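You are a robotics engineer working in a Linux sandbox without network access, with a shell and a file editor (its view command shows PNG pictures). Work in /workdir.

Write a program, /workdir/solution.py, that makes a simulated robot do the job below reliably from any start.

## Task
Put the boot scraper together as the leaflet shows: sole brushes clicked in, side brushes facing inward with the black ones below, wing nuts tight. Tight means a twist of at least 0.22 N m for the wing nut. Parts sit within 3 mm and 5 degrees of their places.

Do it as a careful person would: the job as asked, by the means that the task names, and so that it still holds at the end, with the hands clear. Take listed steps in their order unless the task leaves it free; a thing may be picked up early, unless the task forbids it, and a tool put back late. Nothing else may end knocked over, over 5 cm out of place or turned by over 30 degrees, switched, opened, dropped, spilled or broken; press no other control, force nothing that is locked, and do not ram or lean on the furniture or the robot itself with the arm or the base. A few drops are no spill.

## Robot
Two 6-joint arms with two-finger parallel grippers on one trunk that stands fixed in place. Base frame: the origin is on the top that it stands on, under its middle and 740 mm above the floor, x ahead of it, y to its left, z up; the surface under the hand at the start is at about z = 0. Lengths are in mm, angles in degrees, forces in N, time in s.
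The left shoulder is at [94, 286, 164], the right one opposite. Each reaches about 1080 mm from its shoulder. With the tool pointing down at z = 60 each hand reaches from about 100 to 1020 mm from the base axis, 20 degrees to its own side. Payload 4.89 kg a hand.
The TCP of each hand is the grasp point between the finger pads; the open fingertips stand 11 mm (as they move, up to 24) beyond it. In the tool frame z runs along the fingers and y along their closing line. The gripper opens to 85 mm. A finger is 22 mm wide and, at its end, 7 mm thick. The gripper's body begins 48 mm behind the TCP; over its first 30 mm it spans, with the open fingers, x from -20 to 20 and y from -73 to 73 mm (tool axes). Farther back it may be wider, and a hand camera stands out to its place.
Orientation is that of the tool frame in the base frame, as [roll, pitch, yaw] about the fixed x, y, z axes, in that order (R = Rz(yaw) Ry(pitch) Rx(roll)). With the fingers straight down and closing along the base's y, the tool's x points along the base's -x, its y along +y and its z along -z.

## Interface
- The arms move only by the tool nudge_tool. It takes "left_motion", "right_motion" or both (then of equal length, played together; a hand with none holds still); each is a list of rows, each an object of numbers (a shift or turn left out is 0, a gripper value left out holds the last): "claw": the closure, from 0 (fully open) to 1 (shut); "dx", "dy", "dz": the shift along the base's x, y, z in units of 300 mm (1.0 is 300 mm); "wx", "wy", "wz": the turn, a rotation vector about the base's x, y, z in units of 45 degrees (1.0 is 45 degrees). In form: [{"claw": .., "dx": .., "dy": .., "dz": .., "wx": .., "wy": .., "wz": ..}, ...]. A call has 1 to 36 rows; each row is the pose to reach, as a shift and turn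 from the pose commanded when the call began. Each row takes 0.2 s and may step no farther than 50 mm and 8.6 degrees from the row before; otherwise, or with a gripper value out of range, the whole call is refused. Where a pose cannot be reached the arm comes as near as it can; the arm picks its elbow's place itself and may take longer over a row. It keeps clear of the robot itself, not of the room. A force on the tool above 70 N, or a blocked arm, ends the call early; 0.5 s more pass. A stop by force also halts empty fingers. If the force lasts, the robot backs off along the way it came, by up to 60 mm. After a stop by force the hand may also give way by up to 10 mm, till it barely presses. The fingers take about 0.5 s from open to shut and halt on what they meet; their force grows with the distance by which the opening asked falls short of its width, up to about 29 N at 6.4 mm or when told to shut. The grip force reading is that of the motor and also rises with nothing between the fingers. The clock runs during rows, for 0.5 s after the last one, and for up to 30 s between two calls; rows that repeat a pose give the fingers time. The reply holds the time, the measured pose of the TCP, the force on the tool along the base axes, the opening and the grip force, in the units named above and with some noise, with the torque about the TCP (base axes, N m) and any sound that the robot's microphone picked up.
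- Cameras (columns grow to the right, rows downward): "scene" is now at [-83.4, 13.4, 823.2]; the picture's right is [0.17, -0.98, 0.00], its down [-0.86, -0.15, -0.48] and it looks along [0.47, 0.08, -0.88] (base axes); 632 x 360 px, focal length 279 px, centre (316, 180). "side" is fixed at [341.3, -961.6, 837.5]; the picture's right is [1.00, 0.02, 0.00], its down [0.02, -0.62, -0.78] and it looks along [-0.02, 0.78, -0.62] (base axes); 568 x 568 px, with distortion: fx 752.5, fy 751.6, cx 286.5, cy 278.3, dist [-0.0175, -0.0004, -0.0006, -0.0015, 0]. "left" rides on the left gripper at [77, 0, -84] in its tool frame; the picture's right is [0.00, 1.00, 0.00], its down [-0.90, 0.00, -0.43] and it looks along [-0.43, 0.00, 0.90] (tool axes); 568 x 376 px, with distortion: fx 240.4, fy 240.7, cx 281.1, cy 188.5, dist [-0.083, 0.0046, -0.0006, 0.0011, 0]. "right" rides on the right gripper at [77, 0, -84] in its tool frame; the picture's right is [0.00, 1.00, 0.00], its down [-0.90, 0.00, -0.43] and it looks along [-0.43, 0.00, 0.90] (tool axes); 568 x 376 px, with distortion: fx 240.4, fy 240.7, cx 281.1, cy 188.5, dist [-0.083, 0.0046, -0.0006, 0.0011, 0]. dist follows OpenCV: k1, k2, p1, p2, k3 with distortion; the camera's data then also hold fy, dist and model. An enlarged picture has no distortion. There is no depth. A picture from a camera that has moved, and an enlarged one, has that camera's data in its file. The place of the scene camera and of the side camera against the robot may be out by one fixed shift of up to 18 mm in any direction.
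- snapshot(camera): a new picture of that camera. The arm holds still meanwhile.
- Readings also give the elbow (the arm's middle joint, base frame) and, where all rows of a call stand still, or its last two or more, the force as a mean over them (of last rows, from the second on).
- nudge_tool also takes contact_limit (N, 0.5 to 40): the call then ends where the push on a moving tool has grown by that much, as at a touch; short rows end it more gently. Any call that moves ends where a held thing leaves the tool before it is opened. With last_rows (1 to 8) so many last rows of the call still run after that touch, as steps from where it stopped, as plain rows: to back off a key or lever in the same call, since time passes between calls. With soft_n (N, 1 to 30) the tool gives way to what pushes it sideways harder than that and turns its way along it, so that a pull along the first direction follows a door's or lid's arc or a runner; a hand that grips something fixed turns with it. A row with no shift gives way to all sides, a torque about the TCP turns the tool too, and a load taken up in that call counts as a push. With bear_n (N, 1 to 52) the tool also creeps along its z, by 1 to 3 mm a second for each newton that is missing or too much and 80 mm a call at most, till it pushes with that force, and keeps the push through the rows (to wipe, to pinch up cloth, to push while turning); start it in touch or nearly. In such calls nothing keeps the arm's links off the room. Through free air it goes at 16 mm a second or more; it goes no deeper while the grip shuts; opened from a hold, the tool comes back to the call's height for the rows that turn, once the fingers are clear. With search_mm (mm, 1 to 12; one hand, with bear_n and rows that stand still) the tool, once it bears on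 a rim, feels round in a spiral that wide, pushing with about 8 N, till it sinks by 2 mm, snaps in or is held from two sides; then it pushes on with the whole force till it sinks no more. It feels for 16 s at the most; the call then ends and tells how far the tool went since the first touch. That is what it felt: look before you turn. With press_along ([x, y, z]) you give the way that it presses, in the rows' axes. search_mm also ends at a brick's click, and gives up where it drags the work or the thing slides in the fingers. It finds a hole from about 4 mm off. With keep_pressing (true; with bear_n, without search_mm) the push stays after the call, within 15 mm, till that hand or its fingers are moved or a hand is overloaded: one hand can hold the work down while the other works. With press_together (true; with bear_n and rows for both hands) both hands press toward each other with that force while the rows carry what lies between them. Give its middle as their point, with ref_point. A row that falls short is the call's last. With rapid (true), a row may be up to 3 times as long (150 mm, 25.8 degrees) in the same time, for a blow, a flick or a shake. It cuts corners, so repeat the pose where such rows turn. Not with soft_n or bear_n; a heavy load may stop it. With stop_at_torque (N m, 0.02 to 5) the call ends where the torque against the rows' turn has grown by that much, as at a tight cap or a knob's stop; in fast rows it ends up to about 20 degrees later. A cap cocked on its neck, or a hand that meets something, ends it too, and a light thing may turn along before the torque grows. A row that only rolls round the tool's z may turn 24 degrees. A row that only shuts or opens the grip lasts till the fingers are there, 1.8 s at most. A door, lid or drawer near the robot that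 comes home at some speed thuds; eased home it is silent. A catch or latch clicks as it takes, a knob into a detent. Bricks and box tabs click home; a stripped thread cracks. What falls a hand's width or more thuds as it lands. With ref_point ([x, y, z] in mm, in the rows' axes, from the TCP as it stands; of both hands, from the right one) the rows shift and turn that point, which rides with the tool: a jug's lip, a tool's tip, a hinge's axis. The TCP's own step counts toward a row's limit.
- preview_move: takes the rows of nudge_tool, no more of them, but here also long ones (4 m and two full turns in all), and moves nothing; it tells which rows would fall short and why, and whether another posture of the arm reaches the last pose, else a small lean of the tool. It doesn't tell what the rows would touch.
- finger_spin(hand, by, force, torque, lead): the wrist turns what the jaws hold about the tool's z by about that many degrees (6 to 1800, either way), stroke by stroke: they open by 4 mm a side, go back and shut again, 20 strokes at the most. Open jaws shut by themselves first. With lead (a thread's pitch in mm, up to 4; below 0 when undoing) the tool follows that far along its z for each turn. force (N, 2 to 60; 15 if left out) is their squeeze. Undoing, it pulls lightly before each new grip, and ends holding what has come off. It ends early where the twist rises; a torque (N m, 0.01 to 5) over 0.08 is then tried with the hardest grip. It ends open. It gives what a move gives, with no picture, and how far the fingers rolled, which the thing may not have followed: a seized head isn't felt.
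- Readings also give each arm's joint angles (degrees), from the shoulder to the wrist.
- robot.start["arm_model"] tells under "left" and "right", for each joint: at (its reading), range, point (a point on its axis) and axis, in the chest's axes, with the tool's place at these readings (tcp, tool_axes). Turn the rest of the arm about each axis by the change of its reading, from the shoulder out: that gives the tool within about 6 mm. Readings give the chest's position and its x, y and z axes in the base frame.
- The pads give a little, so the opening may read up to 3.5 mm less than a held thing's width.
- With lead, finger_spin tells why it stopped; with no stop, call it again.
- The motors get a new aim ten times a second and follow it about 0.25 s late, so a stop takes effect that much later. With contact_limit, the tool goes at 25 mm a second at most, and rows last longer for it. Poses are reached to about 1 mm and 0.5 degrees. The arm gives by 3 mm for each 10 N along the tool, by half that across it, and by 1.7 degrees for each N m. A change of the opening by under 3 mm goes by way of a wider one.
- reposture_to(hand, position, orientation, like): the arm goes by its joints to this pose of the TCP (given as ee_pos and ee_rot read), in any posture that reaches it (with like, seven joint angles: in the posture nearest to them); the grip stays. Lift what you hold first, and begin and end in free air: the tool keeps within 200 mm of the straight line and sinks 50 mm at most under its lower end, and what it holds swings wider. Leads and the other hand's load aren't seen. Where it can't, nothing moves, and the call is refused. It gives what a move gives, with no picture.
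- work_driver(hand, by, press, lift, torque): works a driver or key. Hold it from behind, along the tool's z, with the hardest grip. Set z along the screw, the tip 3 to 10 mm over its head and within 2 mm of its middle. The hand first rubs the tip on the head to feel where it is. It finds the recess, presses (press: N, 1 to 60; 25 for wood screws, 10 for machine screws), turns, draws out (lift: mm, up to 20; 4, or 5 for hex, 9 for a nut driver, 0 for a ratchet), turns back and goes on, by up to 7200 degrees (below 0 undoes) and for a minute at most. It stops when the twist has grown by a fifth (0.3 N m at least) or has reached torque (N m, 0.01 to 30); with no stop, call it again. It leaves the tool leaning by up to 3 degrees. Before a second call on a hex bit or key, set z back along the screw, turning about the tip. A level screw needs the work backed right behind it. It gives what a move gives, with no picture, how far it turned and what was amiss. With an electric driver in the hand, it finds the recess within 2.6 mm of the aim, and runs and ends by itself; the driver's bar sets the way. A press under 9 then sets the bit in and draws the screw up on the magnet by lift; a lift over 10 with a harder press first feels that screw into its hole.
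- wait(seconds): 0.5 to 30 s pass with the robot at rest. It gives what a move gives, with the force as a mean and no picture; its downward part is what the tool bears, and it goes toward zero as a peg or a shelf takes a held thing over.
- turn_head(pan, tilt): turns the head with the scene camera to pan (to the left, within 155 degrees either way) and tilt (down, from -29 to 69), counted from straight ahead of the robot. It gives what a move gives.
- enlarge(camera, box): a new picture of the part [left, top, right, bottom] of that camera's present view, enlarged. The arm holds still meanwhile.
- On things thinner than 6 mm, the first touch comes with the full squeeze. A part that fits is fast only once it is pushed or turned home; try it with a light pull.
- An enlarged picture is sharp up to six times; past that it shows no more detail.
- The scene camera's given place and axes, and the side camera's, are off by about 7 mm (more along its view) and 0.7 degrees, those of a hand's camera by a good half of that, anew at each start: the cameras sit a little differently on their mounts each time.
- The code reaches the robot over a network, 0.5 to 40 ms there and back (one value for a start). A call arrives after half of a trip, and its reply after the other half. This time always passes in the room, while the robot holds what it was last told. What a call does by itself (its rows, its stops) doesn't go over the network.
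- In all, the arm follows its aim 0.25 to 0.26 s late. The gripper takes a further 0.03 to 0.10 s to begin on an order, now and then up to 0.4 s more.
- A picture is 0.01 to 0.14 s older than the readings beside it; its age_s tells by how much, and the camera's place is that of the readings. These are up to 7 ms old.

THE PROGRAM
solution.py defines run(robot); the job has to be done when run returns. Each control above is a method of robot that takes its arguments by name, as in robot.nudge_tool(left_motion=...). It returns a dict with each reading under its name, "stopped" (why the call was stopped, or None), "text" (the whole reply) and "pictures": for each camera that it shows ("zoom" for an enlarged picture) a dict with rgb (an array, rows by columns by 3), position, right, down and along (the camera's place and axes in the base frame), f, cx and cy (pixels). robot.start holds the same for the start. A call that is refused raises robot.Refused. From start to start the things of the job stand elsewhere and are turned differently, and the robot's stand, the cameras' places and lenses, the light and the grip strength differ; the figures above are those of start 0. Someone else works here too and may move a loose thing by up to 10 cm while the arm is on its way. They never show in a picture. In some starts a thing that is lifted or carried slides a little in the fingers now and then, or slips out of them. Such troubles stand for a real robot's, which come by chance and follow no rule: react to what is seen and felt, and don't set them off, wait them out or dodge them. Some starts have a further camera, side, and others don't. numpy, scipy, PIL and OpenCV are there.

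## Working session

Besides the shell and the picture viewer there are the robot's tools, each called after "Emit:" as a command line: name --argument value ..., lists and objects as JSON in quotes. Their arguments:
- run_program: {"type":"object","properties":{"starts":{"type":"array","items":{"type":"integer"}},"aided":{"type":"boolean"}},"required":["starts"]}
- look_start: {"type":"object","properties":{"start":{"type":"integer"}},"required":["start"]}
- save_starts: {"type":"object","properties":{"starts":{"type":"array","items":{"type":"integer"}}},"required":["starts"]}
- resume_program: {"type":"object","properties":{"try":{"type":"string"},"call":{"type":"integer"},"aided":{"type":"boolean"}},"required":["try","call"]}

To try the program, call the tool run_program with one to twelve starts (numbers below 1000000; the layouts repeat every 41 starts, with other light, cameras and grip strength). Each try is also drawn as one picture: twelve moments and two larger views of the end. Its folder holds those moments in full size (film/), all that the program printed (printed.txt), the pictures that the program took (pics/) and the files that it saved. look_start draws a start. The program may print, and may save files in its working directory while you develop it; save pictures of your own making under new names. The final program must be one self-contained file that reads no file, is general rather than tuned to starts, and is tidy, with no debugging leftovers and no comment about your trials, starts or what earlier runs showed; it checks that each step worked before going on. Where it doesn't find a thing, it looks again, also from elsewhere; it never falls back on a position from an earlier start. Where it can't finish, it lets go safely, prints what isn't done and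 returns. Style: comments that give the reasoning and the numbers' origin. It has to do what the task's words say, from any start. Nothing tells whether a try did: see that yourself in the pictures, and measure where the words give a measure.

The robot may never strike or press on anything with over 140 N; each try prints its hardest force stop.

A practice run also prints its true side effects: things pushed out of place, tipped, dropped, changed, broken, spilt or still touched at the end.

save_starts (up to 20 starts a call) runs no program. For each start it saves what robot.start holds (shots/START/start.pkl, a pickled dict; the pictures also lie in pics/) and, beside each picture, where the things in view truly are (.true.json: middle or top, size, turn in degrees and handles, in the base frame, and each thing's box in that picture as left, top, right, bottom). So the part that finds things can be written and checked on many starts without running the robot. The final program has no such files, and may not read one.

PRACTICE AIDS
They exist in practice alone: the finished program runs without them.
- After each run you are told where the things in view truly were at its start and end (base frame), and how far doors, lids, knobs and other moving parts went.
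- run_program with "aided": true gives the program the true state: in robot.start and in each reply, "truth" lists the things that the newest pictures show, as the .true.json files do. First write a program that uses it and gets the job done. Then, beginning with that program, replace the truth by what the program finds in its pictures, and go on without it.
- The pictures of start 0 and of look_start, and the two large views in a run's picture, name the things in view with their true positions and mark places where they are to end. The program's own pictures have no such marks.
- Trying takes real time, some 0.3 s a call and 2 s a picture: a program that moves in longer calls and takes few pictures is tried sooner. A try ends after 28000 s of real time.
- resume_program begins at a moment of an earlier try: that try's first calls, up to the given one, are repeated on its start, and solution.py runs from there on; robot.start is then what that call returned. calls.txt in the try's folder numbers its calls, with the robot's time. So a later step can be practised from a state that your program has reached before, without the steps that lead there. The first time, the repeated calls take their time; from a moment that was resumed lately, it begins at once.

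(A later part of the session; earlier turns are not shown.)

```bash
cd /workdir; cat src/p3_picture.py src/p4_hand.py
```

```text
# ---------------------------------------------------------------- pictures

class Camera:
    """What is learnt about a hand camera: how it sits off its given place, and its colour cast."""

    def __init__(self):
        self.mount = np.zeros(6)  # shift and turn, in the camera's own axes
        self.table_tint = None


class Picture:
    def __init__(self, data, camera):
        self.rgb = np.asarray(data["rgb"])
        self.camera = camera
        self.given_place = np.array(data["position"], float)
        self.given_axes = np.array([data["right"], data["down"], data["along"]], float).T
        self.focal = np.array([data["f"], data.get("fy") or data["f"]], float)
        self.centre = np.array([data["cx"], data["cy"]], float)
        self.distortion = np.array(data["dist"], float) if "dist" in data else np.zeros(5)
        self.hidden = np.zeros(self.rgb.shape[:2], np.uint8)  # up to which height each pixel is blocked

    @property
    def place(self):
        return self.given_place + self.given_axes @ self.camera.mount[:3]

    @property
    def axes(self):
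        return self.given_axes @ rotation(self.camera.mount[3:])

    def project(self, points):
        """Pixels of points; those behind or far beside the camera get a pixel far outside."""
        local = (np.asarray(points, float) - self.place) @ self.axes
        depth = np.maximum(local[..., 2], 1e-3)
        x, y = local[..., 0] / depth, local[..., 1] / depth
        k1, k2, p1, p2, _ = self.distortion
        r2 = np.minimum(x * x + y * y, 4.0)
        gain = 1 + k1 * r2 + k2 * r2 * r2
        pixels = np.stack([x * gain + 2 * p1 * x * y + p2 * (r2 + 2 * x * x),
                           y * gain + 2 * p2 * x * y + p1 * (r2 + 2 * y * y)], -1)
        return np.clip(pixels * self.focal + self.centre, -1e4, 1e4)

    def shows(self, points):
        column, row = np.moveaxis(np.round(self.project(points)).astype(int), -1, 0)
        rows, columns = self.hidden.shape
        inside = (column > 1) & (column < columns - 2) & (row > 1) & (row < rows - 2)
        hidden = self.hidden[np.clip(row, 0, rows - 1), np.clip(column, 0, columns - 1)]
        return inside & (hidden <= np.maximum(points[..., 2], 0))

    def pixel_size(self, point):
        return ((point - self.place) @ self.axes[:, 2]) / self.focal[0]

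    def rays(self, pixels):
        lens = np.array([[self.focal[0], 0, self.centre[0]], [0, self.focal[1], self.centre[1]], [0, 0, 1]])
        flat = cv2.undistortPoints(np.reshape(pixels, (-1, 1, 2)).astype(float), lens, self.distortion)[:, 0]
        rays = np.c_[flat, np.ones(len(flat))] @ self.axes.T
        return (rays / norm(rays)[:, None]).reshape(*np.shape(pixels)[:-1], 3)

    def hide_spheres(self, centres, radii):
        rows, columns = self.hidden.shape
        coarse = np.stack(np.meshgrid(np.linspace(0, columns, 72), np.linspace(0, rows, 48)), -1)
        views = centres - self.place
        hit = self.rays(coarse) @ views.T > np.sqrt(np.maximum(norm(views) ** 2 - radii ** 2, 1))
        self.hidden |= 255 * cv2.resize(hit.any(-1).astype(np.uint8), (columns, rows))

    def hide(self, corners, below=255):
        outline = cv2.convexHull(self.project(corners).astype(np.int32))
        self.hidden = np.maximum(self.hidden, cv2.fillConvexPoly(np.zeros_like(self.hidden), outline, int(below)))

    def sample(self, points, blur=0.0):
        """Colours at a grid of points, smoothed over so many pixels."""
        image = self.rgb.astype(np.float32)
        if blur > 0.3:
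            image = cv2.GaussianBlur(image, (0, 0), blur)
        return cv2.remap(image, self.project(points).astype(np.float32), None, cv2.INTER_LINEAR,
                         borderMode=cv2.BORDER_REPLICATE)


def tints(rgb):
    """Red and blue against green, and green itself, as logarithms: shade changes only the last."""
    log = np.log(np.asarray(rgb, np.float32) + 2)
    return np.stack([log[..., 0] - log[..., 1], log[..., 2] - log[..., 1], log[..., 1]], -1)


def learn_table_tint(picture):
    """Table and paper are the two big smooth surfaces in view, and the table is the yellower."""
    tint = tints(cv2.GaussianBlur(picture.rgb.astype(np.float32), (0, 0), 1.5))
    slope = np.hypot(*np.gradient(tint[..., 2]))
    smooth = tint[(cv2.blur(slope, (7, 7)) < 0.008) & (tint[..., 2] > np.log(40))]
    counts, reds, blues = np.histogram2d(smooth[:, 0], smooth[:, 1], 120, [[-0.6, 0.6]] * 2)
    counts = ndimage.gaussian_filter(counts, 1.5)
    peaks = np.argwhere((counts == ndimage.maximum_filter(counts, 7)) & (counts > 0.4 * counts.max()))
    red, blue = peaks[np.argmin(peaks[:, 1])]
    table = smooth[norm(smooth[:, :2] - [reds[red] + 0.005, blues[blue] + 0.005]) < 0.04]
    picture.camera.table_tint = np.median(table, 0)


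class Plan:
    """The table seen from straight above at one height, pieced together from pictures.

    Columns run along x and rows along y. Each cell comes from the picture that sees it most
    steeply and sharply, and holds its tints less those of the bare table.
    """

    def __init__(self, pictures, low, high, z, cell):
        self.low, self.cell = np.asarray(low, float), cell
        self.xy = np.stack(np.meshgrid(np.arange(low[0], high[0], cell), np.arange(low[1], high[1], cell)), -1)
        points = on_table(self.xy) + z * UP
        self.tint = np.zeros(points.shape, np.float32)
        best, glare = np.zeros(points.shape[:2]), np.zeros(points.shape[:2], bool)
        for picture in pictures:
            rays = picture.place - points
            worth = picture.shows(points) * (rays[..., 2] / norm(rays)) ** 3 * picture.focal[0] / rays[..., 2]
            rgb = picture.sample(points, max(0.5 * cell * worth.max(), 0.7))
            better = worth > best
            self.tint[better] = tints(rgb[better]) - picture.camera.table_tint
            best[better], glare[better] = worth[better], rgb[better][:, 0] > 250
        self.seen = best > 0
        self.glare = self.opened(glare & (self.tint[..., 1] > -0.05), 24)  # overexposed table turns white

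    def opened(self, mask, narrowest):
        square = np.ones((int(narrowest / self.cell) | 1,) * 2, np.uint8)
        return cv2.morphologyEx(mask.astype(np.uint8), cv2.MORPH_OPEN, square) > 0

    def patches(self, mask, narrowest, least_area):
        """The cells' places for each connected patch of a mask, without thin bits and small ones."""
        labels, count = ndimage.label(self.opened(mask & self.seen, narrowest))
        patches = [self.xy[labels == i + 1] for i in range(count)]
        return [patch for patch in patches if len(patch) * self.cell ** 2 > least_area]


def table_corner(pictures):
    """The far and the left edge of the table, as far as the pictures show bare table."""
    plan = Plan(pictures, (0, -700), (1100, 1200), 0, 4.0)
    patches = plan.patches((norm(plan.tint[..., :2]) < 0.055) & (plan.tint[..., 2] > -1.2), 20, 5000)
    if not patches:
        raise Trouble("the table is not in view")
    return np.percentile(np.concatenate(patches), 99.7, axis=0)


# ---------------------------------------------------------------- hands

TRAVEL_Z = 180.0  # TCP height at which any held part clears the studs with room to spare
MARGIN = 14.0  # kept between an arm and the room; long rows stray by up to 8 mm
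SIGHT = 13.0  # the middle of the view that the fingers leave free lies this far off the tool's z
NOTHING = np.zeros((0, 4))
ALL_ROUND = np.arange(0, 360, 3)
HEEL = 6  # its place among an arm's spheres; those before it make up the shoulder


def finger_points(width):
    """Outline of the two fingers in the tool frame: 22 mm wide, 7 mm thick at the tip."""
    rings = [(0, 11, 7), (6, 11, 12.5), (20, 11, 13.5), (33, 12, 17), (42, 14, 32), (62, 20, 36)]
    return np.array([[[x * half, side * min(width / 2 + y * thick, 73), fingertip(width) - back]
                      for back, half, thick in rings for x in (-1, 0, 1) for y in (0, 1)]
                     for side in (-1, 1)])


class Hand:
    """One arm: its readings, its motions and its camera."""

    def __init__(self, robot, side, room):
        self.robot, self.side, self.room = robot, side, room
        start = robot.start
        self.arm = Linkage(np.add(start["arm_model"][side]["point"][0], start["chest position"]))
        self.camera = Camera()
        self.other = None
        self.grip = None  # on the part that it carries
        self.shunned = []  # poses at which something went wrong
        self.read(start)
        self.first_pose = self.pose
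        self.aim = self.pose  # the pose commanded, from which rows are counted
        # Berths lie high above the own shoulder, where the other arm passes underneath; the first is the best.
        self.berths = np.array([make_pose(self.arm.shoulder[:2] + 270 * heading(turn + 22 * self.arm.inward), 620, turn)
                                for turn in -self.arm.inward * np.arange(0, 121, 20)])
        self.berth, self.parked = self.berths[0], False

    def read(self, reply):
        self.reply = reply
        axes = Rotation.from_euler("xyz", reply[self.side + "_ee_rot"], degrees=True).as_matrix()
        self.pose = self.arm.unwound(pose_from(reply[self.side + "_ee_pos"], axes))
        self.heel = direction(self.arm.spheres(self.pose)[0][0, HEEL] - self.arm.shoulder)
        self.force = np.array(reply[self.side + "_wrist_force"], float)
        self.moment = np.array(reply[self.side + "_moment"], float)
        self.width = reply[self.side + "_gripper_width"]

    # -- single calls

    def ask(self, control, **arguments):
        try:
            reply = control(**arguments)
        except self.robot.Refused as refusal:
            raise Trouble(f"a call was refused: {refusal}") from refusal
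        self.room.heard += " ".join(line for line in reply.get("text", "").splitlines() if line.startswith("heard"))
        return reply

    def follow(self, poses, width=None, **options):
        """One call through the poses. Returns whether it ran to its end."""
        poses = np.atleast_2d(poses)
        shifts = (poses[:, :3] - self.aim[:3]) / 300
        turns = rotation_vector(tool_axes(poses) @ tool_axes(self.aim).T) / 45
        rows = [dict(zip(("dx", "dy", "dz", "wx", "wy", "wz"), row.tolist())) for row in np.c_[shifts, turns]]
        if width is not None:
            rows[0]["claw"] = float(1 - width / 85)
        self.read(self.ask(self.robot.nudge_tool, **{self.side + "_motion": rows}, **options))
        self.parked = False
        stopped, goal = bool(self.reply["stopped"]), self.arm.unwound(poses[-1])
        if "bear_n" in options:  # the tool has crept down, and a search has led it sideways too
            goal = self.pose if "search_mm" in options else at_height(goal, self.pose[2])
        if not stopped and stride(self.pose - goal) > 25:
            self.shunned.append(goal)
            stopped = True
        # The commanded pose drifts off the sum of the rows; where nothing pushes, the reading tells it.
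        self.aim = self.pose if stopped or norm(self.force) < 4 else goal
        self.check_grip()
        return not stopped

    def check_grip(self):
        grip = self.grip
        if grip is None or self.width > grip.width - 5:
            return
        self.grip = None
        self.hold(3)  # time for empty fingers to shut
        if self.width < 2:
            raise PartLost(f"the {grip.kind.name} has slipped out of the fingers", grip.part(self.pose))
        self.grip = replace(grip, width=self.width, askew=True)
        if not grip.askew:
            raise Trouble(f"the {grip.kind.name} has turned in the fingers")

    def hold(self, rows=1, width=None, **options):
        return self.follow([self.aim] * rows, width, **options)

    def line(self, goal, width=None, step=45.0, ease=False, **options):
        """A straight move. The arm strays the more the longer its last rows, so ease shortens them."""
        start = self.aim
        length = stride(goal - start)
        step /= 1 + max(norm(start[3:5]), norm(goal[3:5])) / 200  # in a tilted tool, changes of tilt and yaw add up
        rests, last = [0.0], 1.0 if ease else step
        while rests[-1] + last < length:
            rests.append(rests[-1] + last)
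            last = min(1.5 * last, step)
        poses = [goal + (start - goal) * rest / max(length, 1e-9) for rest in reversed(rests)]
        # 20 rows turn by less than half a turn, beyond which a rotation vector is ambiguous.
        return all(self.follow(poses[i:i + 20], width, **options) for i in range(0, len(poses), 20))

    def creep(self, goal, force=7.0):
        """A slow, straight move among things, which ends at a touch. Returns whether it got there."""
        return self.line(self.arm.unwound(goal), step=10, ease=True, contact_limit=force)

    def settle(self, goal, tolerance=0.55):
        if not self.creep(goal):
            raise Trouble("the hand met something")
        self.correct(goal, tolerance)

    def correct(self, goal, tolerance=0.55):
        """The aim has steps of 1 mm and 0.5 degrees; this mends it by the readings, but not against a push."""
        goal = self.arm.unwound(goal)
        for _ in range(10):
            error = goal - self.pose
            worst = max(np.abs((error[:3] @ tool_axes(goal))[:2]).max(), abs(error[2]) / 2,
                        np.abs(error[3:]).max() * 1.75)
            if worst < tolerance or norm(self.force[:2]) > 4:
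                break
            self.follow(self.aim + 0.7 * error)

    def roll(self, angle, drop=0.0, **options):
        """Turns about the tool's own axis, for which a row allows 24 degrees."""
        count = int(abs(angle) / 23) + 1
        return self.follow(self.aim + np.outer(np.arange(1, count + 1) / count, [0, 0, -drop, 0, 0, angle]), **options)

    def sink(self, z, force):
        """Lets the tool bear down with a force, till it is at a height or sinks no more.

        Returns how far it stays above that height. It sinks by 1.8 mm a second for each newton.
        """
        before = np.inf
        while z + 1.5 < self.pose[2] < before - 0.5:
            before = self.pose[2]
            self.hold(int(np.clip((before - z) / (0.36 * force) - 1, 2, 12)), bear_n=force, press_along=[0, 0, -1])
        return self.pose[2] - z

    def tug(self):
        """Whether what is in the fingers stays where it is under a light pull."""
        return not self.follow([self.pose + lift(0.5 * i) for i in range(1, 11)], contact_limit=2.5)

    def let_go(self):
        self.grip = None
        self.hold(1, min(self.width + 8, 85))

    def rise(self, z=TRAVEL_Z):
        """Straight up, slowly at first, since the fingers may be between things."""
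        start = self.aim
        heights = start[2] + np.cumsum(np.minimum(2 * 1.25 ** np.arange(35), 45))
        if z > start[2]:
            self.follow([at_height(start, h) for h in heights[heights < z]] + [at_height(start, z)])

    def lift_out(self):
        """Rises with a part. One that lies under the bulge of a shoulder is first drawn aside."""
        if self.grip.askew and not self.creep(self.aim + lift(8), 12):
            part = self.grip.part(self.pose)
            self.shunned.append(self.pose)
            self.let_go()
            raise PartMissing(f"what the fingers hold does not come up like a {part.kind.name}", part)
        shifts = np.pad(np.r_[[[0, 0]], ring(15), ring(30), ring(50)], ((0, 0), (0, 4)))
        furniture = self.room.furniture()
        ways = [np.linspace(start + lift(40), at_height(start, TRAVEL_Z), 6) for start in self.aim + shifts]
        gaps = np.array([self.room_left(way, boxes=furniture, fingers=False).min() for way in ways])
        shift = shifts[np.argmax(np.minimum(gaps, 1) - 0.05 * norm(shifts))]
        if shift.any():
            self.creep(self.aim + shift + lift(15))
        self.rise()

    # -- free ways

    def room_left(self, poses, load=None, boxes=None, other=None, fingers=True):
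        """Least gap at each pose between this arm and everything else, its own limits included."""
        poses = np.atleast_2d(poses)
        if load is None:
            load = NOTHING if self.grip is None else self.grip.load()
        centres, radii, slack = self.arm.spheres(poses)
        others, other_radii, _ = self.other.arm.spheres(self.other.berth if other is None else other)
        # The arms keep about 20 mm between these spheres by themselves, and stop there.
        heights = (centres[..., 2] - radii)[:, HEEL + 1:]
        gaps = [slack, sphere_gap(centres[:, HEEL:], radii[HEEL:], others, other_radii) - 22,
                heights[:, :-4].min(1),  # the table
                heights[:, :-10].min(1) - 65]  # the links keep above all that stands on it
        boxes = self.room.boxes() if boxes is None else boxes
        moving = slice(HEEL + 1, None if fingers else -4)
        gaps.append((box_distance(centres[:, moving], boxes) - radii[moving]).min(1))
        if len(load):
            carried = from_tool(poses, load[:, :3])
            gaps += [(box_distance(carried, boxes) - load[:, 3]).min(1),
                     sphere_gap(carried, load[:, 3], centres[:, :30], radii[:30]),  # up to the wrist
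                     sphere_gap(carried, load[:, 3], others, other_radii)]
        gaps = np.min(gaps, 0)
        swings = wrap(direction(centres[:, HEEL] - self.arm.shoulder) - self.heel)
        gaps[(-swings > self.free_swing(-1, boxes)) | (swings > self.free_swing(1, boxes))] = -20
        for shunned in self.shunned:  # and all that lies under it
            alike = stride((shunned - poses) * [1, 1, 0, 1, 1, 1]) < 10
            gaps[alike & (poses[:, 2] < shunned[2] + 10)] = 0
        return gaps

    def free_swing(self, way, boxes):
        """How far the arm can swing one way round before its heel closes in on a box."""
        turns = np.arange(0, 181, 2)
        gaps = self.arm.heel_gaps(self.heel + way * turns, boxes)
        return turns[1:][gaps[1:] <= min(3, gaps[0])].min(initial=181) - 1

    def route(self, start, goal, other=None):
        """The corners of a short, clear way, or None."""
        ends = start, goal = self.arm.unwound([start, goal])
        boxes = self.room.boxes()
        tight = np.maximum(self.room_left(ends, None, boxes, other), -15) - 3

        def clear(poses):
            # Near an end that lies closer to something, the margin grows from what is there.
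            needed = np.minimum(MARGIN, (tight + 0.1 * stride(poses[:, None] - ends)).min(1))
            return self.room_left(poses, None, boxes, other) >= needed

        def joins(a, b):
            return clear(np.linspace(a, b, int(stride(b - a) / 20) + 2)[1:]).all()

        if joins(start, goal):
            return [goal]
        middle = (start + goal) / 2
        spots = [start[:2], goal[:2], middle[:2]] + [
            self.arm.shoulder[:2] + reach * heading(angle * self.arm.inward)
            for reach, angle in itertools.product((260, 360, 470), (-30, -5, 20, 45, 70))]
        turns = [start[3:], goal[3:], middle[3:], start[3:] * UP, goal[3:] * UP]
        stops = self.arm.unwound([np.r_[xy, z, turn] for xy, z, turn in
                                  itertools.product(spots, (200, 270, 350, 450, 560), turns)])
        stops = np.unique(stops[clear(stops)].round(1), axis=0)
        # Ways grow from both ends, by way of the stops with the least detour first, till they meet.
        trees = [[start]], [[goal]]
        for stop in sorted(stops, key=lambda stop: (stride(stop - ends) + 0.3 * norm((stop - ends)[:, :3])).sum()):
            links = [next((way for way in tree[:1] + sorted(tree[1:], key=lambda way: stride(way[-1] - stop))[:3]
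                           if joins(way[-1], stop)), None) for tree in trees]
            if all(links):
                way, corners = links[0] + [stop] + links[1][::-1], [0]
                while corners[-1] < len(way) - 1:  # leaves out the corners that are not needed
                    corners.append(next((i for i in range(len(way) - 1, corners[-1] + 1, -1)
                                         if joins(way[corners[-1]], way[i])), corners[-1] + 1))
                return [way[i] for i in corners[1:]]
            for tree, link in zip(trees, links):
                tree += [link + [stop]] if link else []
        return None

    def travel(self, goal, width=None):
        """Goes to a pose in free air by a clear way, the other arm having made room."""
        self.other.park()
        self._travel(goal, width, self.other.pose)

    def park(self):
        if not self.parked:
            self.berth = self.berths[self.first_clear(self.berths, range(len(self.berths))) or 0]
            self._travel(self.berth, None, self.other.pose)
            self.parked = True

    def _travel(self, goal, width, other):
        way = self.route(self.aim, goal, other)
        if way is None:
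            raise Trouble(f"no clear way for the {self.side} arm")
        for corner in way:
            needed = stride(corner - self.aim) > 4 or width is not None
            if needed and not self.line(corner, width, ease=self.room_left(corner)[0] < 2 * MARGIN):
                raise Trouble(f"the {self.side} arm was held up on its way")
            width = None

    def first_clear(self, poses, costs):
        """The cheapest of some poses in free air at which the arm is clear, or None."""
        order = np.argsort(costs)
        for chunk in np.array_split(order, len(order) // 60 + 1):
            clear = chunk[self.room_left(poses[chunk]) >= MARGIN + 4]
            if len(clear):
                return clear[0]
        return None

    def viewpoint(self, target, distance, lowest=TRAVEL_Z, slant=(0, 0)):
        """A pose from which the camera sees a point from above, slanting by so many degrees toward x and y.

        Returns the pose that the room allows and by how many degrees it is off that view, or None.
        """
        ways = np.array(list(itertools.product(range(-180, 180, 20), (-24, -12, 0, 12, 24), range(-36, 37, 12))))
        poses = np.array([make_pose((0, 0), 0, yaw, SIGHT + lean, roll) for yaw, lean, roll in ways])
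        sight = np.array([-np.sin(np.radians(SIGHT)), 0, np.cos(np.radians(SIGHT))])
        poses[:, :3] = target - tool_axes(poses) @ (CAMERA_AT + distance * sight)
        poses[:, 2] = np.maximum(poses[:, 2], lowest)
        poses = self.arm.unwound(poses)
        rays = from_tool(poses, CAMERA_AT[None])[:, 0] - target
        off = norm(np.degrees(rays[:, :2] / norm(rays)[:, None]) - slant)
        best = self.first_clear(poses, off + 0.1 * np.abs(poses[:, 5] - self.pose[5]))
        return None if best is None else (poses[best], off[best])

    # -- pictures

    def picture_from(self, data, pose=None):
        """A picture with the places marked in which the arms and the own fingers hide the table."""
        pose = self.pose if pose is None else pose
        picture = Picture(data, self.camera)
        centres, radii, _ = self.arm.spheres(pose)
        picture.hide_spheres(centres[0, :-13], radii[:-13] + 12)  # the last 13 are the hand itself
        centres, radii, _ = self.other.arm.spheres(self.other.pose)
        picture.hide_spheres(centres[0], radii + 12)
        for finger in from_tool(pose, finger_points(self.width).reshape(-1, 3)).reshape(2, -1, 6, 3):
            for lower, upper in zip(finger, finger[1:]):
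                picture.hide(np.r_[lower, upper])
        picture.hide(from_tool(pose, np.array(list(itertools.product((-20, 20), (-73, 73), (-46, -62))))))  # the body
        return picture

    def view(self, pose):
        """What the camera would take in at a pose, as a picture whose colours mean nothing."""
        data = self.robot.start["pictures"][self.side]
        turn = tool_axes(pose) @ tool_axes(self.first_pose).T
        moved = {axis: turn @ data[axis] for axis in ("right", "down", "along")}
        moved["position"] = pose[:3] + turn @ (data["position"] - self.first_pose[:3])
        return self.picture_from({**data, **moved}, pose)

    def snapshot(self):
        return self.picture_from(self.ask(self.robot.snapshot, camera=self.side)["pictures"][self.side])

    def zoom(self, points):
        """An enlarged picture that takes in the points, as far as they lie in the camera's view."""
        view = self.view(self.pose)
        size = np.array(view.rgb.shape[1::-1], float)
        pixels = np.clip(view.project(np.reshape(points, (-1, 3))), 0, size)
        low, high = pixels.min(0), pixels.max(0)
        extent = np.minimum(np.maximum(high - low, size / 6), size)  # sharp up to six times
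        low = np.clip((low + high - extent) / 2, 0, size - extent)
        cutout = [int(value) for value in np.r_[low, low + extent]]
        return self.picture_from(self.ask(self.robot.enlarge, camera=self.side, box=cutout)["pictures"]["zoom"])
```

```bash
cd /workdir; cat src/p5_things.py src/p6_find.py
```

```text
# ---------------------------------------------------------------- the kit

@dataclass(frozen=True, eq=False)
class Kind:
    """Sizes as measured on the parts; the fingers always close across the width."""
    name: str
    length: float
    width: float
    height: float
    opening: float  # of the fingers on their way down
    tips: float  # height of the fingertips over the part's underside in the grip
    tipped_from: "Kind" = None

    @property
    def standing(self):
        return self.tipped_from or self


# The tips keep above the fences (6 high), the bar's slots (20) and the sole brushes beside
# the black side brushes (8); sleeves and nuts are held low, where they stay upright best.
SOLE = Kind("sole brush", 130, 36, 36, 52, 5.0)
BAR = Kind("scraper bar", 130, 12, 42, 30, 17.5)
SLEEVE = Kind("sleeve", 18, 18, 28, 36, 4.0)
BLACK = Kind("black side brush", 156, 53, 26, 66, 11.0)
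YELLOW = Kind("yellow side brush", 156, 53, 26, 66, 11.0)
NUT = Kind("wing nut", 39, 17, 21, 34, 3.0)
KIT = {SOLE: 2, BAR: 1, SLEEVE: 4, BLACK: 2, YELLOW: 2, NUT: 4}
# A part that has fallen may lie tipped over about its length, with its top to the left; for a side
# brush that means standing on its back. Upside down, a part stands on its bristles or its wings.
# On its way up again the bar stands on end, its top edge ahead.
LYING = {kind: replace(kind, width=kind.height, height=kind.width, opening=kind.height + 16,
                       tips=2.0 if kind is BAR else kind.tips, tipped_from=kind) for kind in KIT}
UPSIDE_DOWN = {shape.standing: replace(shape, tipped_from=shape.standing)
               for shape in (SOLE, NUT, LYING[BLACK], LYING[YELLOW])}
BAR_ON_END = Kind(BAR.name, BAR.height, BAR.width, BAR.length, BAR.opening, 110.0, BAR)

# In the frame of the base: x along its long side, y away from the end with the bar's slots.
PLATE_SIZE, PLATE_TOP, STUD_TOP = (244, 200), 13.0, 100.4
STUDS = np.array([[-95, -35], [-95, 65], [95, -35], [95, 65]], float)


@dataclass
class Thing:
    """A part or the base. yaw runs along its length; a side brush's bristles point left of it."""
    kind: Kind
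    xy: np.ndarray
    yaw: float
    z: float = 0.0  # of its underside
    score: float = 0.0
    astray: bool = False  # it may lie tipped over, or on the scraper

    def points(self, local):
        """Points given in the thing's own frame, in the robot's."""
        return np.r_[self.xy, self.z] + np.asarray(local, float) @ about_z(self.yaw).T

    def corners(self, spare=0.0):
        return np.maximum(box_corners(self.box(), spare), [-np.inf, -np.inf, self.z])

    def spine(self):
        """Points along its middle, such that balls of its half width round them make up its shape."""
        count = int(np.ceil(self.kind.length / self.kind.width))
        half = max(self.kind.length - self.kind.width, 0) / 2
        return self.points([[x, 0, self.kind.height / 2] for x in np.linspace(-half, half, count)])

    def box(self, width=None):
        return box(self.xy, self.yaw, self.kind.length, width or self.kind.width, self.z + self.kind.height)


BASE = Kind("base", *PLATE_SIZE, PLATE_TOP, 0, 0)


def stud_tops(base):
    return base.points(np.c_[STUDS, np.full(4, STUD_TOP)])


@dataclass(frozen=True)
class Place:
    """Where a part belongs, in the frame of the base."""
    kind: Kind
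    xy: tuple
    z: float
    yaws: tuple

    def on(self, base, yaw=None):
        yaw = self.yaws[0] if yaw is None else yaw
        return Thing(self.kind, base.points([*self.xy, 0])[:2], base.yaw + yaw, base.z + self.z)

    def box(self, base):
        return self.on(base).box(NUT.length if self.kind is NUT else None)  # a nut may point any way

    def holds(self, part, base):
        """Whether a part is seen about here, if not quite home."""
        turn = np.abs(wrap(base.yaw + np.array(self.yaws) - part.yaw)).min()
        return part.kind is self.kind and norm(self.on(base).xy - part.xy) < 7 and turn < 8 and part.z < self.z + 25


ANY_YAW = tuple(range(0, 360, 15))
# The leaflet's steps. Each layer on the studs starts at the top of the one below.
STEPS = [[Place(SOLE, (x, 21), 13, (90, 270)) for x in (-31, 31)],
         [Place(BAR, (0, -81), 13, (0, 180))],
         [Place(SLEEVE, tuple(stud), 13, ANY_YAW) for stud in STUDS],
         [Place(BLACK, (side * 81.5, 15), 41, (side * 90,)) for side in (-1, 1)],
         [Place(YELLOW, (side * 81.5, 15), 67, (side * 90,)) for side in (-1, 1)],
         [Place(NUT, tuple(stud), 93, ANY_YAW) for stud in STUDS]]


class Room:
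    """All that the arms have to keep clear of, as boxes."""

    def __init__(self):
        self.corner = None  # of the table; walls rise right behind its far and its left edge
        self.fixtures = []
        self.clutter = []
        self.base = None
        self.studs_known = False  # till then the base is known to 8 mm only, and not which way round it lies
        self.filled = []  # the places that hold their part
        self.loose = []
        self.foreign = {}  # for each material, the places where other things showed it from the start
        self.heard = ""  # since the sole brushes were last known to be clicked in
        self.searches = 0
        self.fumbles = 0  # grips in a row that have failed
        self.let_downs = []  # things that were not what or where they seemed
        self.faults = []  # what is wrong with parts that are fitted

    def missing(self, kind):
        return KIT[kind] - sum(place.kind is kind for place in self.filled)

    def exchange(self, part, *others):
        self.loose = [other for other in self.loose if other is not part] + list(others)

    def empty_places(self):
        return [place for place in itertools.chain(*STEPS) if place not in self.filled]

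    def furniture(self):
        far, left = self.corner + 10
        walls = [box((far + 500, 0), 0, 1000, 5000, 5000), box((0, left + 500), 0, 5000, 1000, 5000)]
        # The head's pole leans back from a foot under the robot's middle.
        mast = [box((0, 0), 0, 110, 110, 135), box((-70, 0), 180, 240, 44, 950, wedge=True)]
        return walls + mast + self.fixtures

    def scraper(self, studs=STUDS):
        if self.base is None:
            return []
        shapes = [((0, 0), *PLATE_SIZE, PLATE_TOP)]
        for side in (-1, 1):  # the bar's slots, and the fences round the sole brushes
            shapes += [((side * 61, -81), 22, 24, 33), ((side * 31, 21), 44, 138, 19)]
        if self.studs_known:
            shapes += [(stud, 9, 9, STUD_TOP) for stud in studs]
        else:
            shapes += [(stud, 24, 24, STUD_TOP) for stud in (*STUDS, *-STUDS)]
        boxes = [box(self.base.points([*xy, 0]), self.base.yaw, *size) for xy, *size in shapes]
        return boxes + [place.box(self.base) for place in self.filled]

    def boxes(self, without=None):
        return self.furniture() + self.scraper() + self.clutter + [
            part.box() for part in self.loose if part is not without]


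# ---------------------------------------------------------------- finding things by their colours

def ramp(value, low, high):
    return np.clip((value - low) / (high - low), 0, 1)


def surfaces(plan):
    """How much each cell looks like each material, 0 to 1.

    Red and blue tint against the table's, as measured: wood 0.16, -0.18; yellow bristles 0.13, -0.6;
    brass 0.2, -0.75; steel -0.05, 0.16; paper -0.04, 0.12; the base -0.26, 0.05; red bristles 0.2 to
    0.7, -0.2. Bristles that are black or red are also darker than any shadow.
    """
    bare = plan.tint[plan.seen & (norm(plan.tint[..., :2]) < 0.08) & (plan.tint[..., 2] > -1.2)]
    here = np.median(bare, 0) if len(bare) > 0.1 * plan.seen.size else 0  # the light differs from place to place
    red, blue, light = np.moveaxis((plan.tint - here) * ~plan.glare[..., None], -1, 0)
    dark, golden, green = ramp(light, -0.8, -1.15), ramp(blue, -0.3, -0.45), ramp(red, -0.12, -0.19)
    table = ramp(np.hypot(red, blue), 0.09, 0.045) * ramp(light, -1.6, -1.2)
    wood = ramp(red, 0.06, 0.11) * ramp(red, 0.32, 0.26) * (1 - golden) * ramp(light, -1.4, -1.0)
    return {"table": table,
            "green": green * ramp(blue, 0.2, 0.14),
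            "ground": np.maximum(table, green),
            "gap": 0.4 + 0.6 * np.maximum(table, green),  # may hold a neighbour's side, seen at a slant
            "grey": ramp(blue - red, 0.05, 0.14) * (1 - green) * ramp(light, -1.3, -1.0),
            "wood": wood,
            "woodless": 1 - 0.7 * wood,
            "golden": golden * ramp(red, 0.42, 0.3),
            "brass": golden * ramp(red, 0.42, 0.3) * ramp(red, 0.12, 0.17),
            "black": dark * ramp(red, 0.15, 0.06) * (1 - green),
            "red": dark * ramp(red, 0.06, 0.16) * ramp(blue, -0.6, -0.4),
            "filled": 1 - table}


def grid(xs, ys):
    return np.array(list(itertools.product(xs, ys)), float)


def spread(half, count):
    return np.linspace(-half, half, count)


def ring(radius, count=12):
    return radius * heading(np.arange(count) * 360 / count)


def frame(half_length, half_width, count):
    return np.r_[grid(spread(half_length, count), (-half_width, half_width)),
                 grid((-half_length, half_length), spread(half_width * 0.6, count))]


def both_sides(*points):
    return np.r_[points, np.multiply(points, (-1, 1))]


def side_brush_pattern(bristles):
    return 24, 360, [(bristles, grid(spread(68, 9), (4, 13, 22))), ("wood", grid(spread(74, 8), (-23, -13, -4))),
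                     ("gap", np.r_[grid((-85, 85), (-20, -6, 10)), grid(spread(60, 4), (-34, 34))])]


def upturned_brush_pattern(bristles):
    return 46, 180, [(bristles, grid(spread(68, 9), (-6, 0, 6))), ("gap", frame(86, 21, 4)),
                     ("woodless", grid(spread(60, 5), (-24, -32))), ("woodless", grid(spread(60, 5), (24, 32)))]


BRUSH_BACK_PATTERN = 53, 180, [("wood", grid(spread(72, 10), (-9, 0, 9))), ("gap", frame(85, 20, 4))]
# For each kind: the height at which it is looked for, the turn after which it looks the same, and
# the places in its own frame that have to show a certain material.
PATTERNS = {
    BASE: (13, 180, [("green", frame(115, 94, 7)), ("filled", grid(spread(90, 4), spread(70, 4))),
                     ("table", frame(129, 107, 7))]),
    BLACK: side_brush_pattern("black"),
    YELLOW: side_brush_pattern("golden"),
    SOLE: (28, 180, [("red", grid(spread(57, 9), (-12, 0, 12))), ("gap", frame(74, 26, 4))]),
    BAR: (42, 180, [("grey", grid(spread(62, 14), (0,))), ("ground", grid(spread(55, 5), (-13,))),
                    ("ground", grid(spread(55, 5), (13,))), ("ground", grid((-72, 72, -80, 80), (0,)))]),
    NUT: (13, 180, [("golden", ring(5.5, 8)), ("golden", grid((-16, -12, 12, 16), (0,))),
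                    ("ground", np.r_[grid((-16, 16), (-10, 10)), grid((0,), (-15, 15)), grid((-28, 28), (0,))])]),
    SLEEVE: (28, 0, [("grey", ring(6.5)), ("ground", ring(14))]),
    LYING[SOLE]: (30, 360, [("red", grid(spread(55, 9), (3, 9, 15))), ("wood", grid(spread(60, 8), (-15, -10, -5))),
                            ("gap", frame(74, 26, 4))]),
    UPSIDE_DOWN[SOLE]: (36, 180, [("wood", grid(spread(58, 9), (-14, 0, 14))), ("gap", frame(72, 24, 4))]),
    UPSIDE_DOWN[BLACK]: BRUSH_BACK_PATTERN,
    UPSIDE_DOWN[YELLOW]: BRUSH_BACK_PATTERN,
    LYING[BLACK]: upturned_brush_pattern("black"),
    LYING[YELLOW]: upturned_brush_pattern("golden"),
    LYING[BAR]: (12, 180, [("grey", grid(spread(60, 9), (-17, -6, 6, 17))), ("ground", grid(spread(55, 5), (-26,))),
                           ("ground", grid(spread(55, 5), (26,))), ("ground", grid((-70, 70), (-12, 12)))]),
    # The flanks of a lying sleeve mirror the table, which leaves a grey stripe 12 wide.
    LYING[SLEEVE]: (14, 180, [("grey", grid((-3.5, 0, 3.5), spread(12, 7))), ("ground", grid((-12, 12), spread(11, 3))),
                              ("ground", grid((-3, 3), (-17, 17)))]),
    LYING[NUT]: (7, 360, [("golden", grid((-5, 0, 5), (-9, -4))),
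                          ("golden", both_sides((11, -1), (14, 3), (17, 5), (15, 7))),
                          ("ground", both_sides((3, 8), (14, -9), (19, -4), (24, 5), (15, 14), (4, -17)))]),
}
# A match is the product of a pattern's shares. Below these, other things can match as well as parts.
SURE_MATCH = dict.fromkeys(PATTERNS, 0.65) | {
    BASE: 0.55, BLACK: 0.5, YELLOW: 0.5, NUT: 0.68, UPSIDE_DOWN[NUT]: 0.68,
    BAR: 0.8, LYING[BAR]: 0.8, BAR_ON_END: 0.8, SLEEVE: 0.88, LYING[SLEEVE]: 0.85}
LEAST_MATCH = 0.3
# The bar's ends look like sleeves, and one brush's wood like another's.
LOOK_ALIKES = {SLEEVE: [BAR], LYING[SLEEVE]: [BAR],
               **{UPSIDE_DOWN[kind]: [SOLE, BLACK, YELLOW] for kind in (SOLE, BLACK, YELLOW)}}


def find(kind, pictures, centre, reach, taken, z=0.0, astray=False):
    """Things of a kind with their middle within reach of a point, to a few mm, the best first.

    Places inside the boxes of taken are left out. A thing astray may have anything else round it,
    and all pictures that see a place have a say in how it looks.
    """
    height, period, pattern = PATTERNS[kind]
    cell = float(np.clip(min(kind.length, kind.width) / 12, 1.5, 4))
    half = reach + 0.8 * kind.length + 20
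    groups = [[picture] for picture in pictures] if astray else [pictures]
    plans = [Plan(group, centre - half, centre + half, z + height, cell) for group in groups]
    plan, views, votes = plans[0], sum(plan.seen for plan in plans), [(surfaces(plan), plan.seen) for plan in plans]
    shows = {name: np.float32(sum(vote[name] * seen for vote, seen in votes) / np.maximum(views, 1)
                              + 0.3 * (views == 0)) for name in votes[0][0]}  # what is hidden may be anything
    if kind.standing is NUT and z > 60:  # up there it has to stand out from the yellow bristles
        shows["golden"] = shows["brass"]
    own = shows[pattern[0][0]]
    if astray:
        shows["ground"], shows["gap"] = 1 - own, 1 - 0.6 * own

    def match(places, yaws):
        """The score at each place for each yaw."""
        scores = 1.0
        for name, points in pattern:
            at = (places[:, None, None] + points @ about_z(yaws)[:, :2, :2].swapaxes(1, 2) - plan.low) / cell
            shares = cv2.remap(shows[name], at.reshape(len(places), -1, 2).astype(np.float32),
                               None, cv2.INTER_LINEAR)
            scores = scores * shares.reshape(at.shape[:-1]).mean(-1)
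        return scores

    size = int(min(kind.width, 100) / cell) | 1
    likely = (cv2.blur(own * (views > 0), (size, size)) > 0.12) & (norm(plan.xy - centre) < reach)
    if kind.standing in (SLEEVE, BAR):  # steel parts stand in the open, unlike the like-coloured paper
        likely &= cv2.blur(shows["ground"], (3 * size, 3 * size)) > 0.45
    if kind is BAR:
        likely &= shows["grey"] > 0.6
    spacing = 1 if kind is SLEEVE else 2
    places = plan.xy[::spacing, ::spacing][likely[::spacing, ::spacing]]
    places = places[box_distance(on_table(places) + height * UP / 4, taken) > 0]
    yaw_step = 300 * spacing * cell / 2.5 / max(kind.length, kind.width)
    yaws = np.arange(0, period or 1, yaw_step)
    if not len(places):
        return []
    scores = np.concatenate([match(chunk, yaws) for chunk in np.array_split(places, len(places) // 500 + 1)])
    found = []
    while scores.max() > LEAST_MATCH / 2 and len(found) < 8:
        place, yaw = np.unravel_index(scores.argmax(), scores.shape)
        around = places[place] + grid(spread(4 * cell, 13), spread(4 * cell, 13))
        turns = yaws[yaw] + spread(yaw_step, 9) * bool(period)
        fine = match(around, turns)
        weights = np.maximum(fine - 0.93 * fine.max(), 0)  # the middle of a flat top
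        thing = Thing(kind, weights.sum(1) @ around / weights.sum(), weights.sum(0) @ turns / weights.sum(),
                      z, float(fine.max()), astray)
        scores[box_distance(on_table(places), [thing.box()]) < kind.width / 2] = 0
        scores[place] = 0
        found.append(thing)
    return sorted((thing for thing in found if thing.score > LEAST_MATCH), key=lambda thing: -thing.score)


def sure_parts(room):
    return [part for part in room.loose if part.score > SURE_MATCH[part.kind] and not part.astray]


def trust(room, part):
    """A part that is seen, its score weighed by where it is.

    It counts less at a place that has fooled the eye or had its colour from the start, and more
    at an empty place of its own, where a stud and fences hide much of it.
    """
    material = PATTERNS[part.kind][2][0][0]
    doubts = near(part.xy, [other.xy for other in room.let_downs], 12)
    doubts += 1.5 * (near(part.xy, room.foreign.get(material, []), 25) > 10)
    doubts -= any(place.holds(part, room.base) for place in room.empty_places())
    return replace(part, score=min(part.score * 0.7 ** doubts, 1))


def find_astray(room, kind, pictures, centre, reach, levels=(0,)):
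    """Parts of a kind, whichever way up, the best first. Views from several sides agree on their level."""
    others = sure_parts(room)
    solids = room.scraper(studs=()) + [part.box() for part in others]

    def masked(picture, twins):
        picture = copy.copy(picture)
        for shape in room.scraper() + [part.box() for part in others]:
            picture.hide(box_corners(shape, 1), shape[6] - 8)
        for part in others + [place.on(room.base) for place in room.filled]:
            if part.kind in twins:
                picture.hide(box_corners(part.box(NUT.length if part.kind is NUT else None), 3))
        return picture

    def highest_rest(xy, within):
        """Nothing floats: how high the things near a point reach."""
        shapes = room.scraper(() if kind is SLEEVE else STUDS) + solids + room.clutter  # a sleeve would slide down
        tops = [shape[6] for shape in shapes if box_distance(on_table(xy), [shape]) < within]
        return max(tops + [36 * (near(xy, room.foreign["filled"], within) > 0)])

    found = []
    for variant in [variant for variant in PATTERNS if variant.standing is kind]:
        views = [masked(picture, (kind, *LOOK_ALIKES.get(variant, ()))) for picture in pictures]
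        half = max(variant.length, variant.width) / 2
        for z in [z for z in levels if z < highest_rest(centre, reach + half) + 6]:
            lean = 10 if kind.length > 100 else 3  # a long part may have one end on something
            taken = room.furniture() + [shape for shape in solids if shape[6] > z + lean]
            found += [trust(room, part) for part in find(variant, views, centre, reach, taken, z, astray=True)
                      if z < highest_rest(part.xy, half) + 6
                      and box_distance(part.spine(), room.furniture()).min() > variant.width / 3]
    best = sort_out(found, lambda kind: 3)
    for part in best:  # the middle of the levels that fit about as well
        same = [other for other in found if other.kind is part.kind and norm(other.xy - part.xy) < kind.width / 2]
        weights = np.maximum([other.score - 0.9 * part.score for other in same], 0)
        middle = np.average([np.r_[other.xy, other.z] for other in same], 0, weights)
        part.xy, part.z = middle[:2], middle[2] * (middle[2] > 5)
    return best


def easels(plan):
    """Wedges for the leaflets, which lean back on easels that reach to the table's far edge."""
    far = plan.xy[..., 0].max()
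    paper = (plan.tint[..., 1] - plan.tint[..., 0] > 0.085) & (plan.xy[..., 0] > far - 260)
    paper[:, -1] = paper[0] = True  # closes the printed figures that the plan's border cuts
    wedges = []
    for patch in plan.patches(ndimage.binary_fill_holes(paper), 60, 10000):
        rows = np.unique(patch[:, 1])
        fronts = np.array([patch[patch[:, 1] == y, 0].min() for y in rows])
        at_front = fronts < np.percentile(fronts, 20) + 25  # farther back, the sheet hides more than it covers
        rows, fronts = rows[at_front], fronts[at_front]
        slope = theilslopes(fronts, rows)[0] if np.ptp(rows) > 300 else 0.0
        yaw = -np.degrees(np.arctan(slope))
        # The sheet is 420 wide and rises 265 over 193; the plan may end before its right side does.
        right, left = min(rows.min(), rows.max() - 420), rows.max()
        front = np.array([np.median(fronts - slope * rows) + slope * (left + right) / 2, (left + right) / 2])
        wedges.append(box(front + (193 / 2 - plan.cell) * heading(yaw), yaw, 193, left - right + 6, 265, wedge=True))
        wedges.append(box(front + 220 * heading(yaw), yaw, 60, left - right + 6, 265))
    return wedges


def clutter(plan, known):
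    """Boxes round the other strongly coloured things, taken to be as high as the highest part."""
    other = (norm(plan.tint[..., :2]) > 0.2) | (plan.tint[..., 2] < -1.5)
    leaflets = plan.xy[..., 0].max() - 180  # beyond this, colours are those of the printed figures
    patches = [patch for patch in plan.patches(other, 5, 100)
               if np.median(box_distance(on_table(patch), known)) > 12 and patch[:, 0].min() < leaflets]
    shapes = [cv2.minAreaRect(patch.astype(np.float32)) for patch in patches]
    return [box(middle, yaw, size[0] + 4, size[1] + 4, 42) for middle, size, yaw in shapes]


def sort_out(candidates, wanted):
    """The likeliest things that don't overlap, as many as are wanted of a kind."""
    def rank(thing):  # a bit of a big thing can pass for a small one, but not the other way round
        return 0.3 * thing.astray - thing.score - thing.kind.standing.width / 100

    kept = []
    for thing in sorted(candidates, key=rank):
        kind = thing.kind.standing
        free = all(box_distance(on_table(thing.xy), [other.box()]) > kind.width / 3 for other in kept)
        if free and sum(other.kind.standing is kind for other in kept) < wanted(kind):
            kept.append(thing)
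    return kept
```

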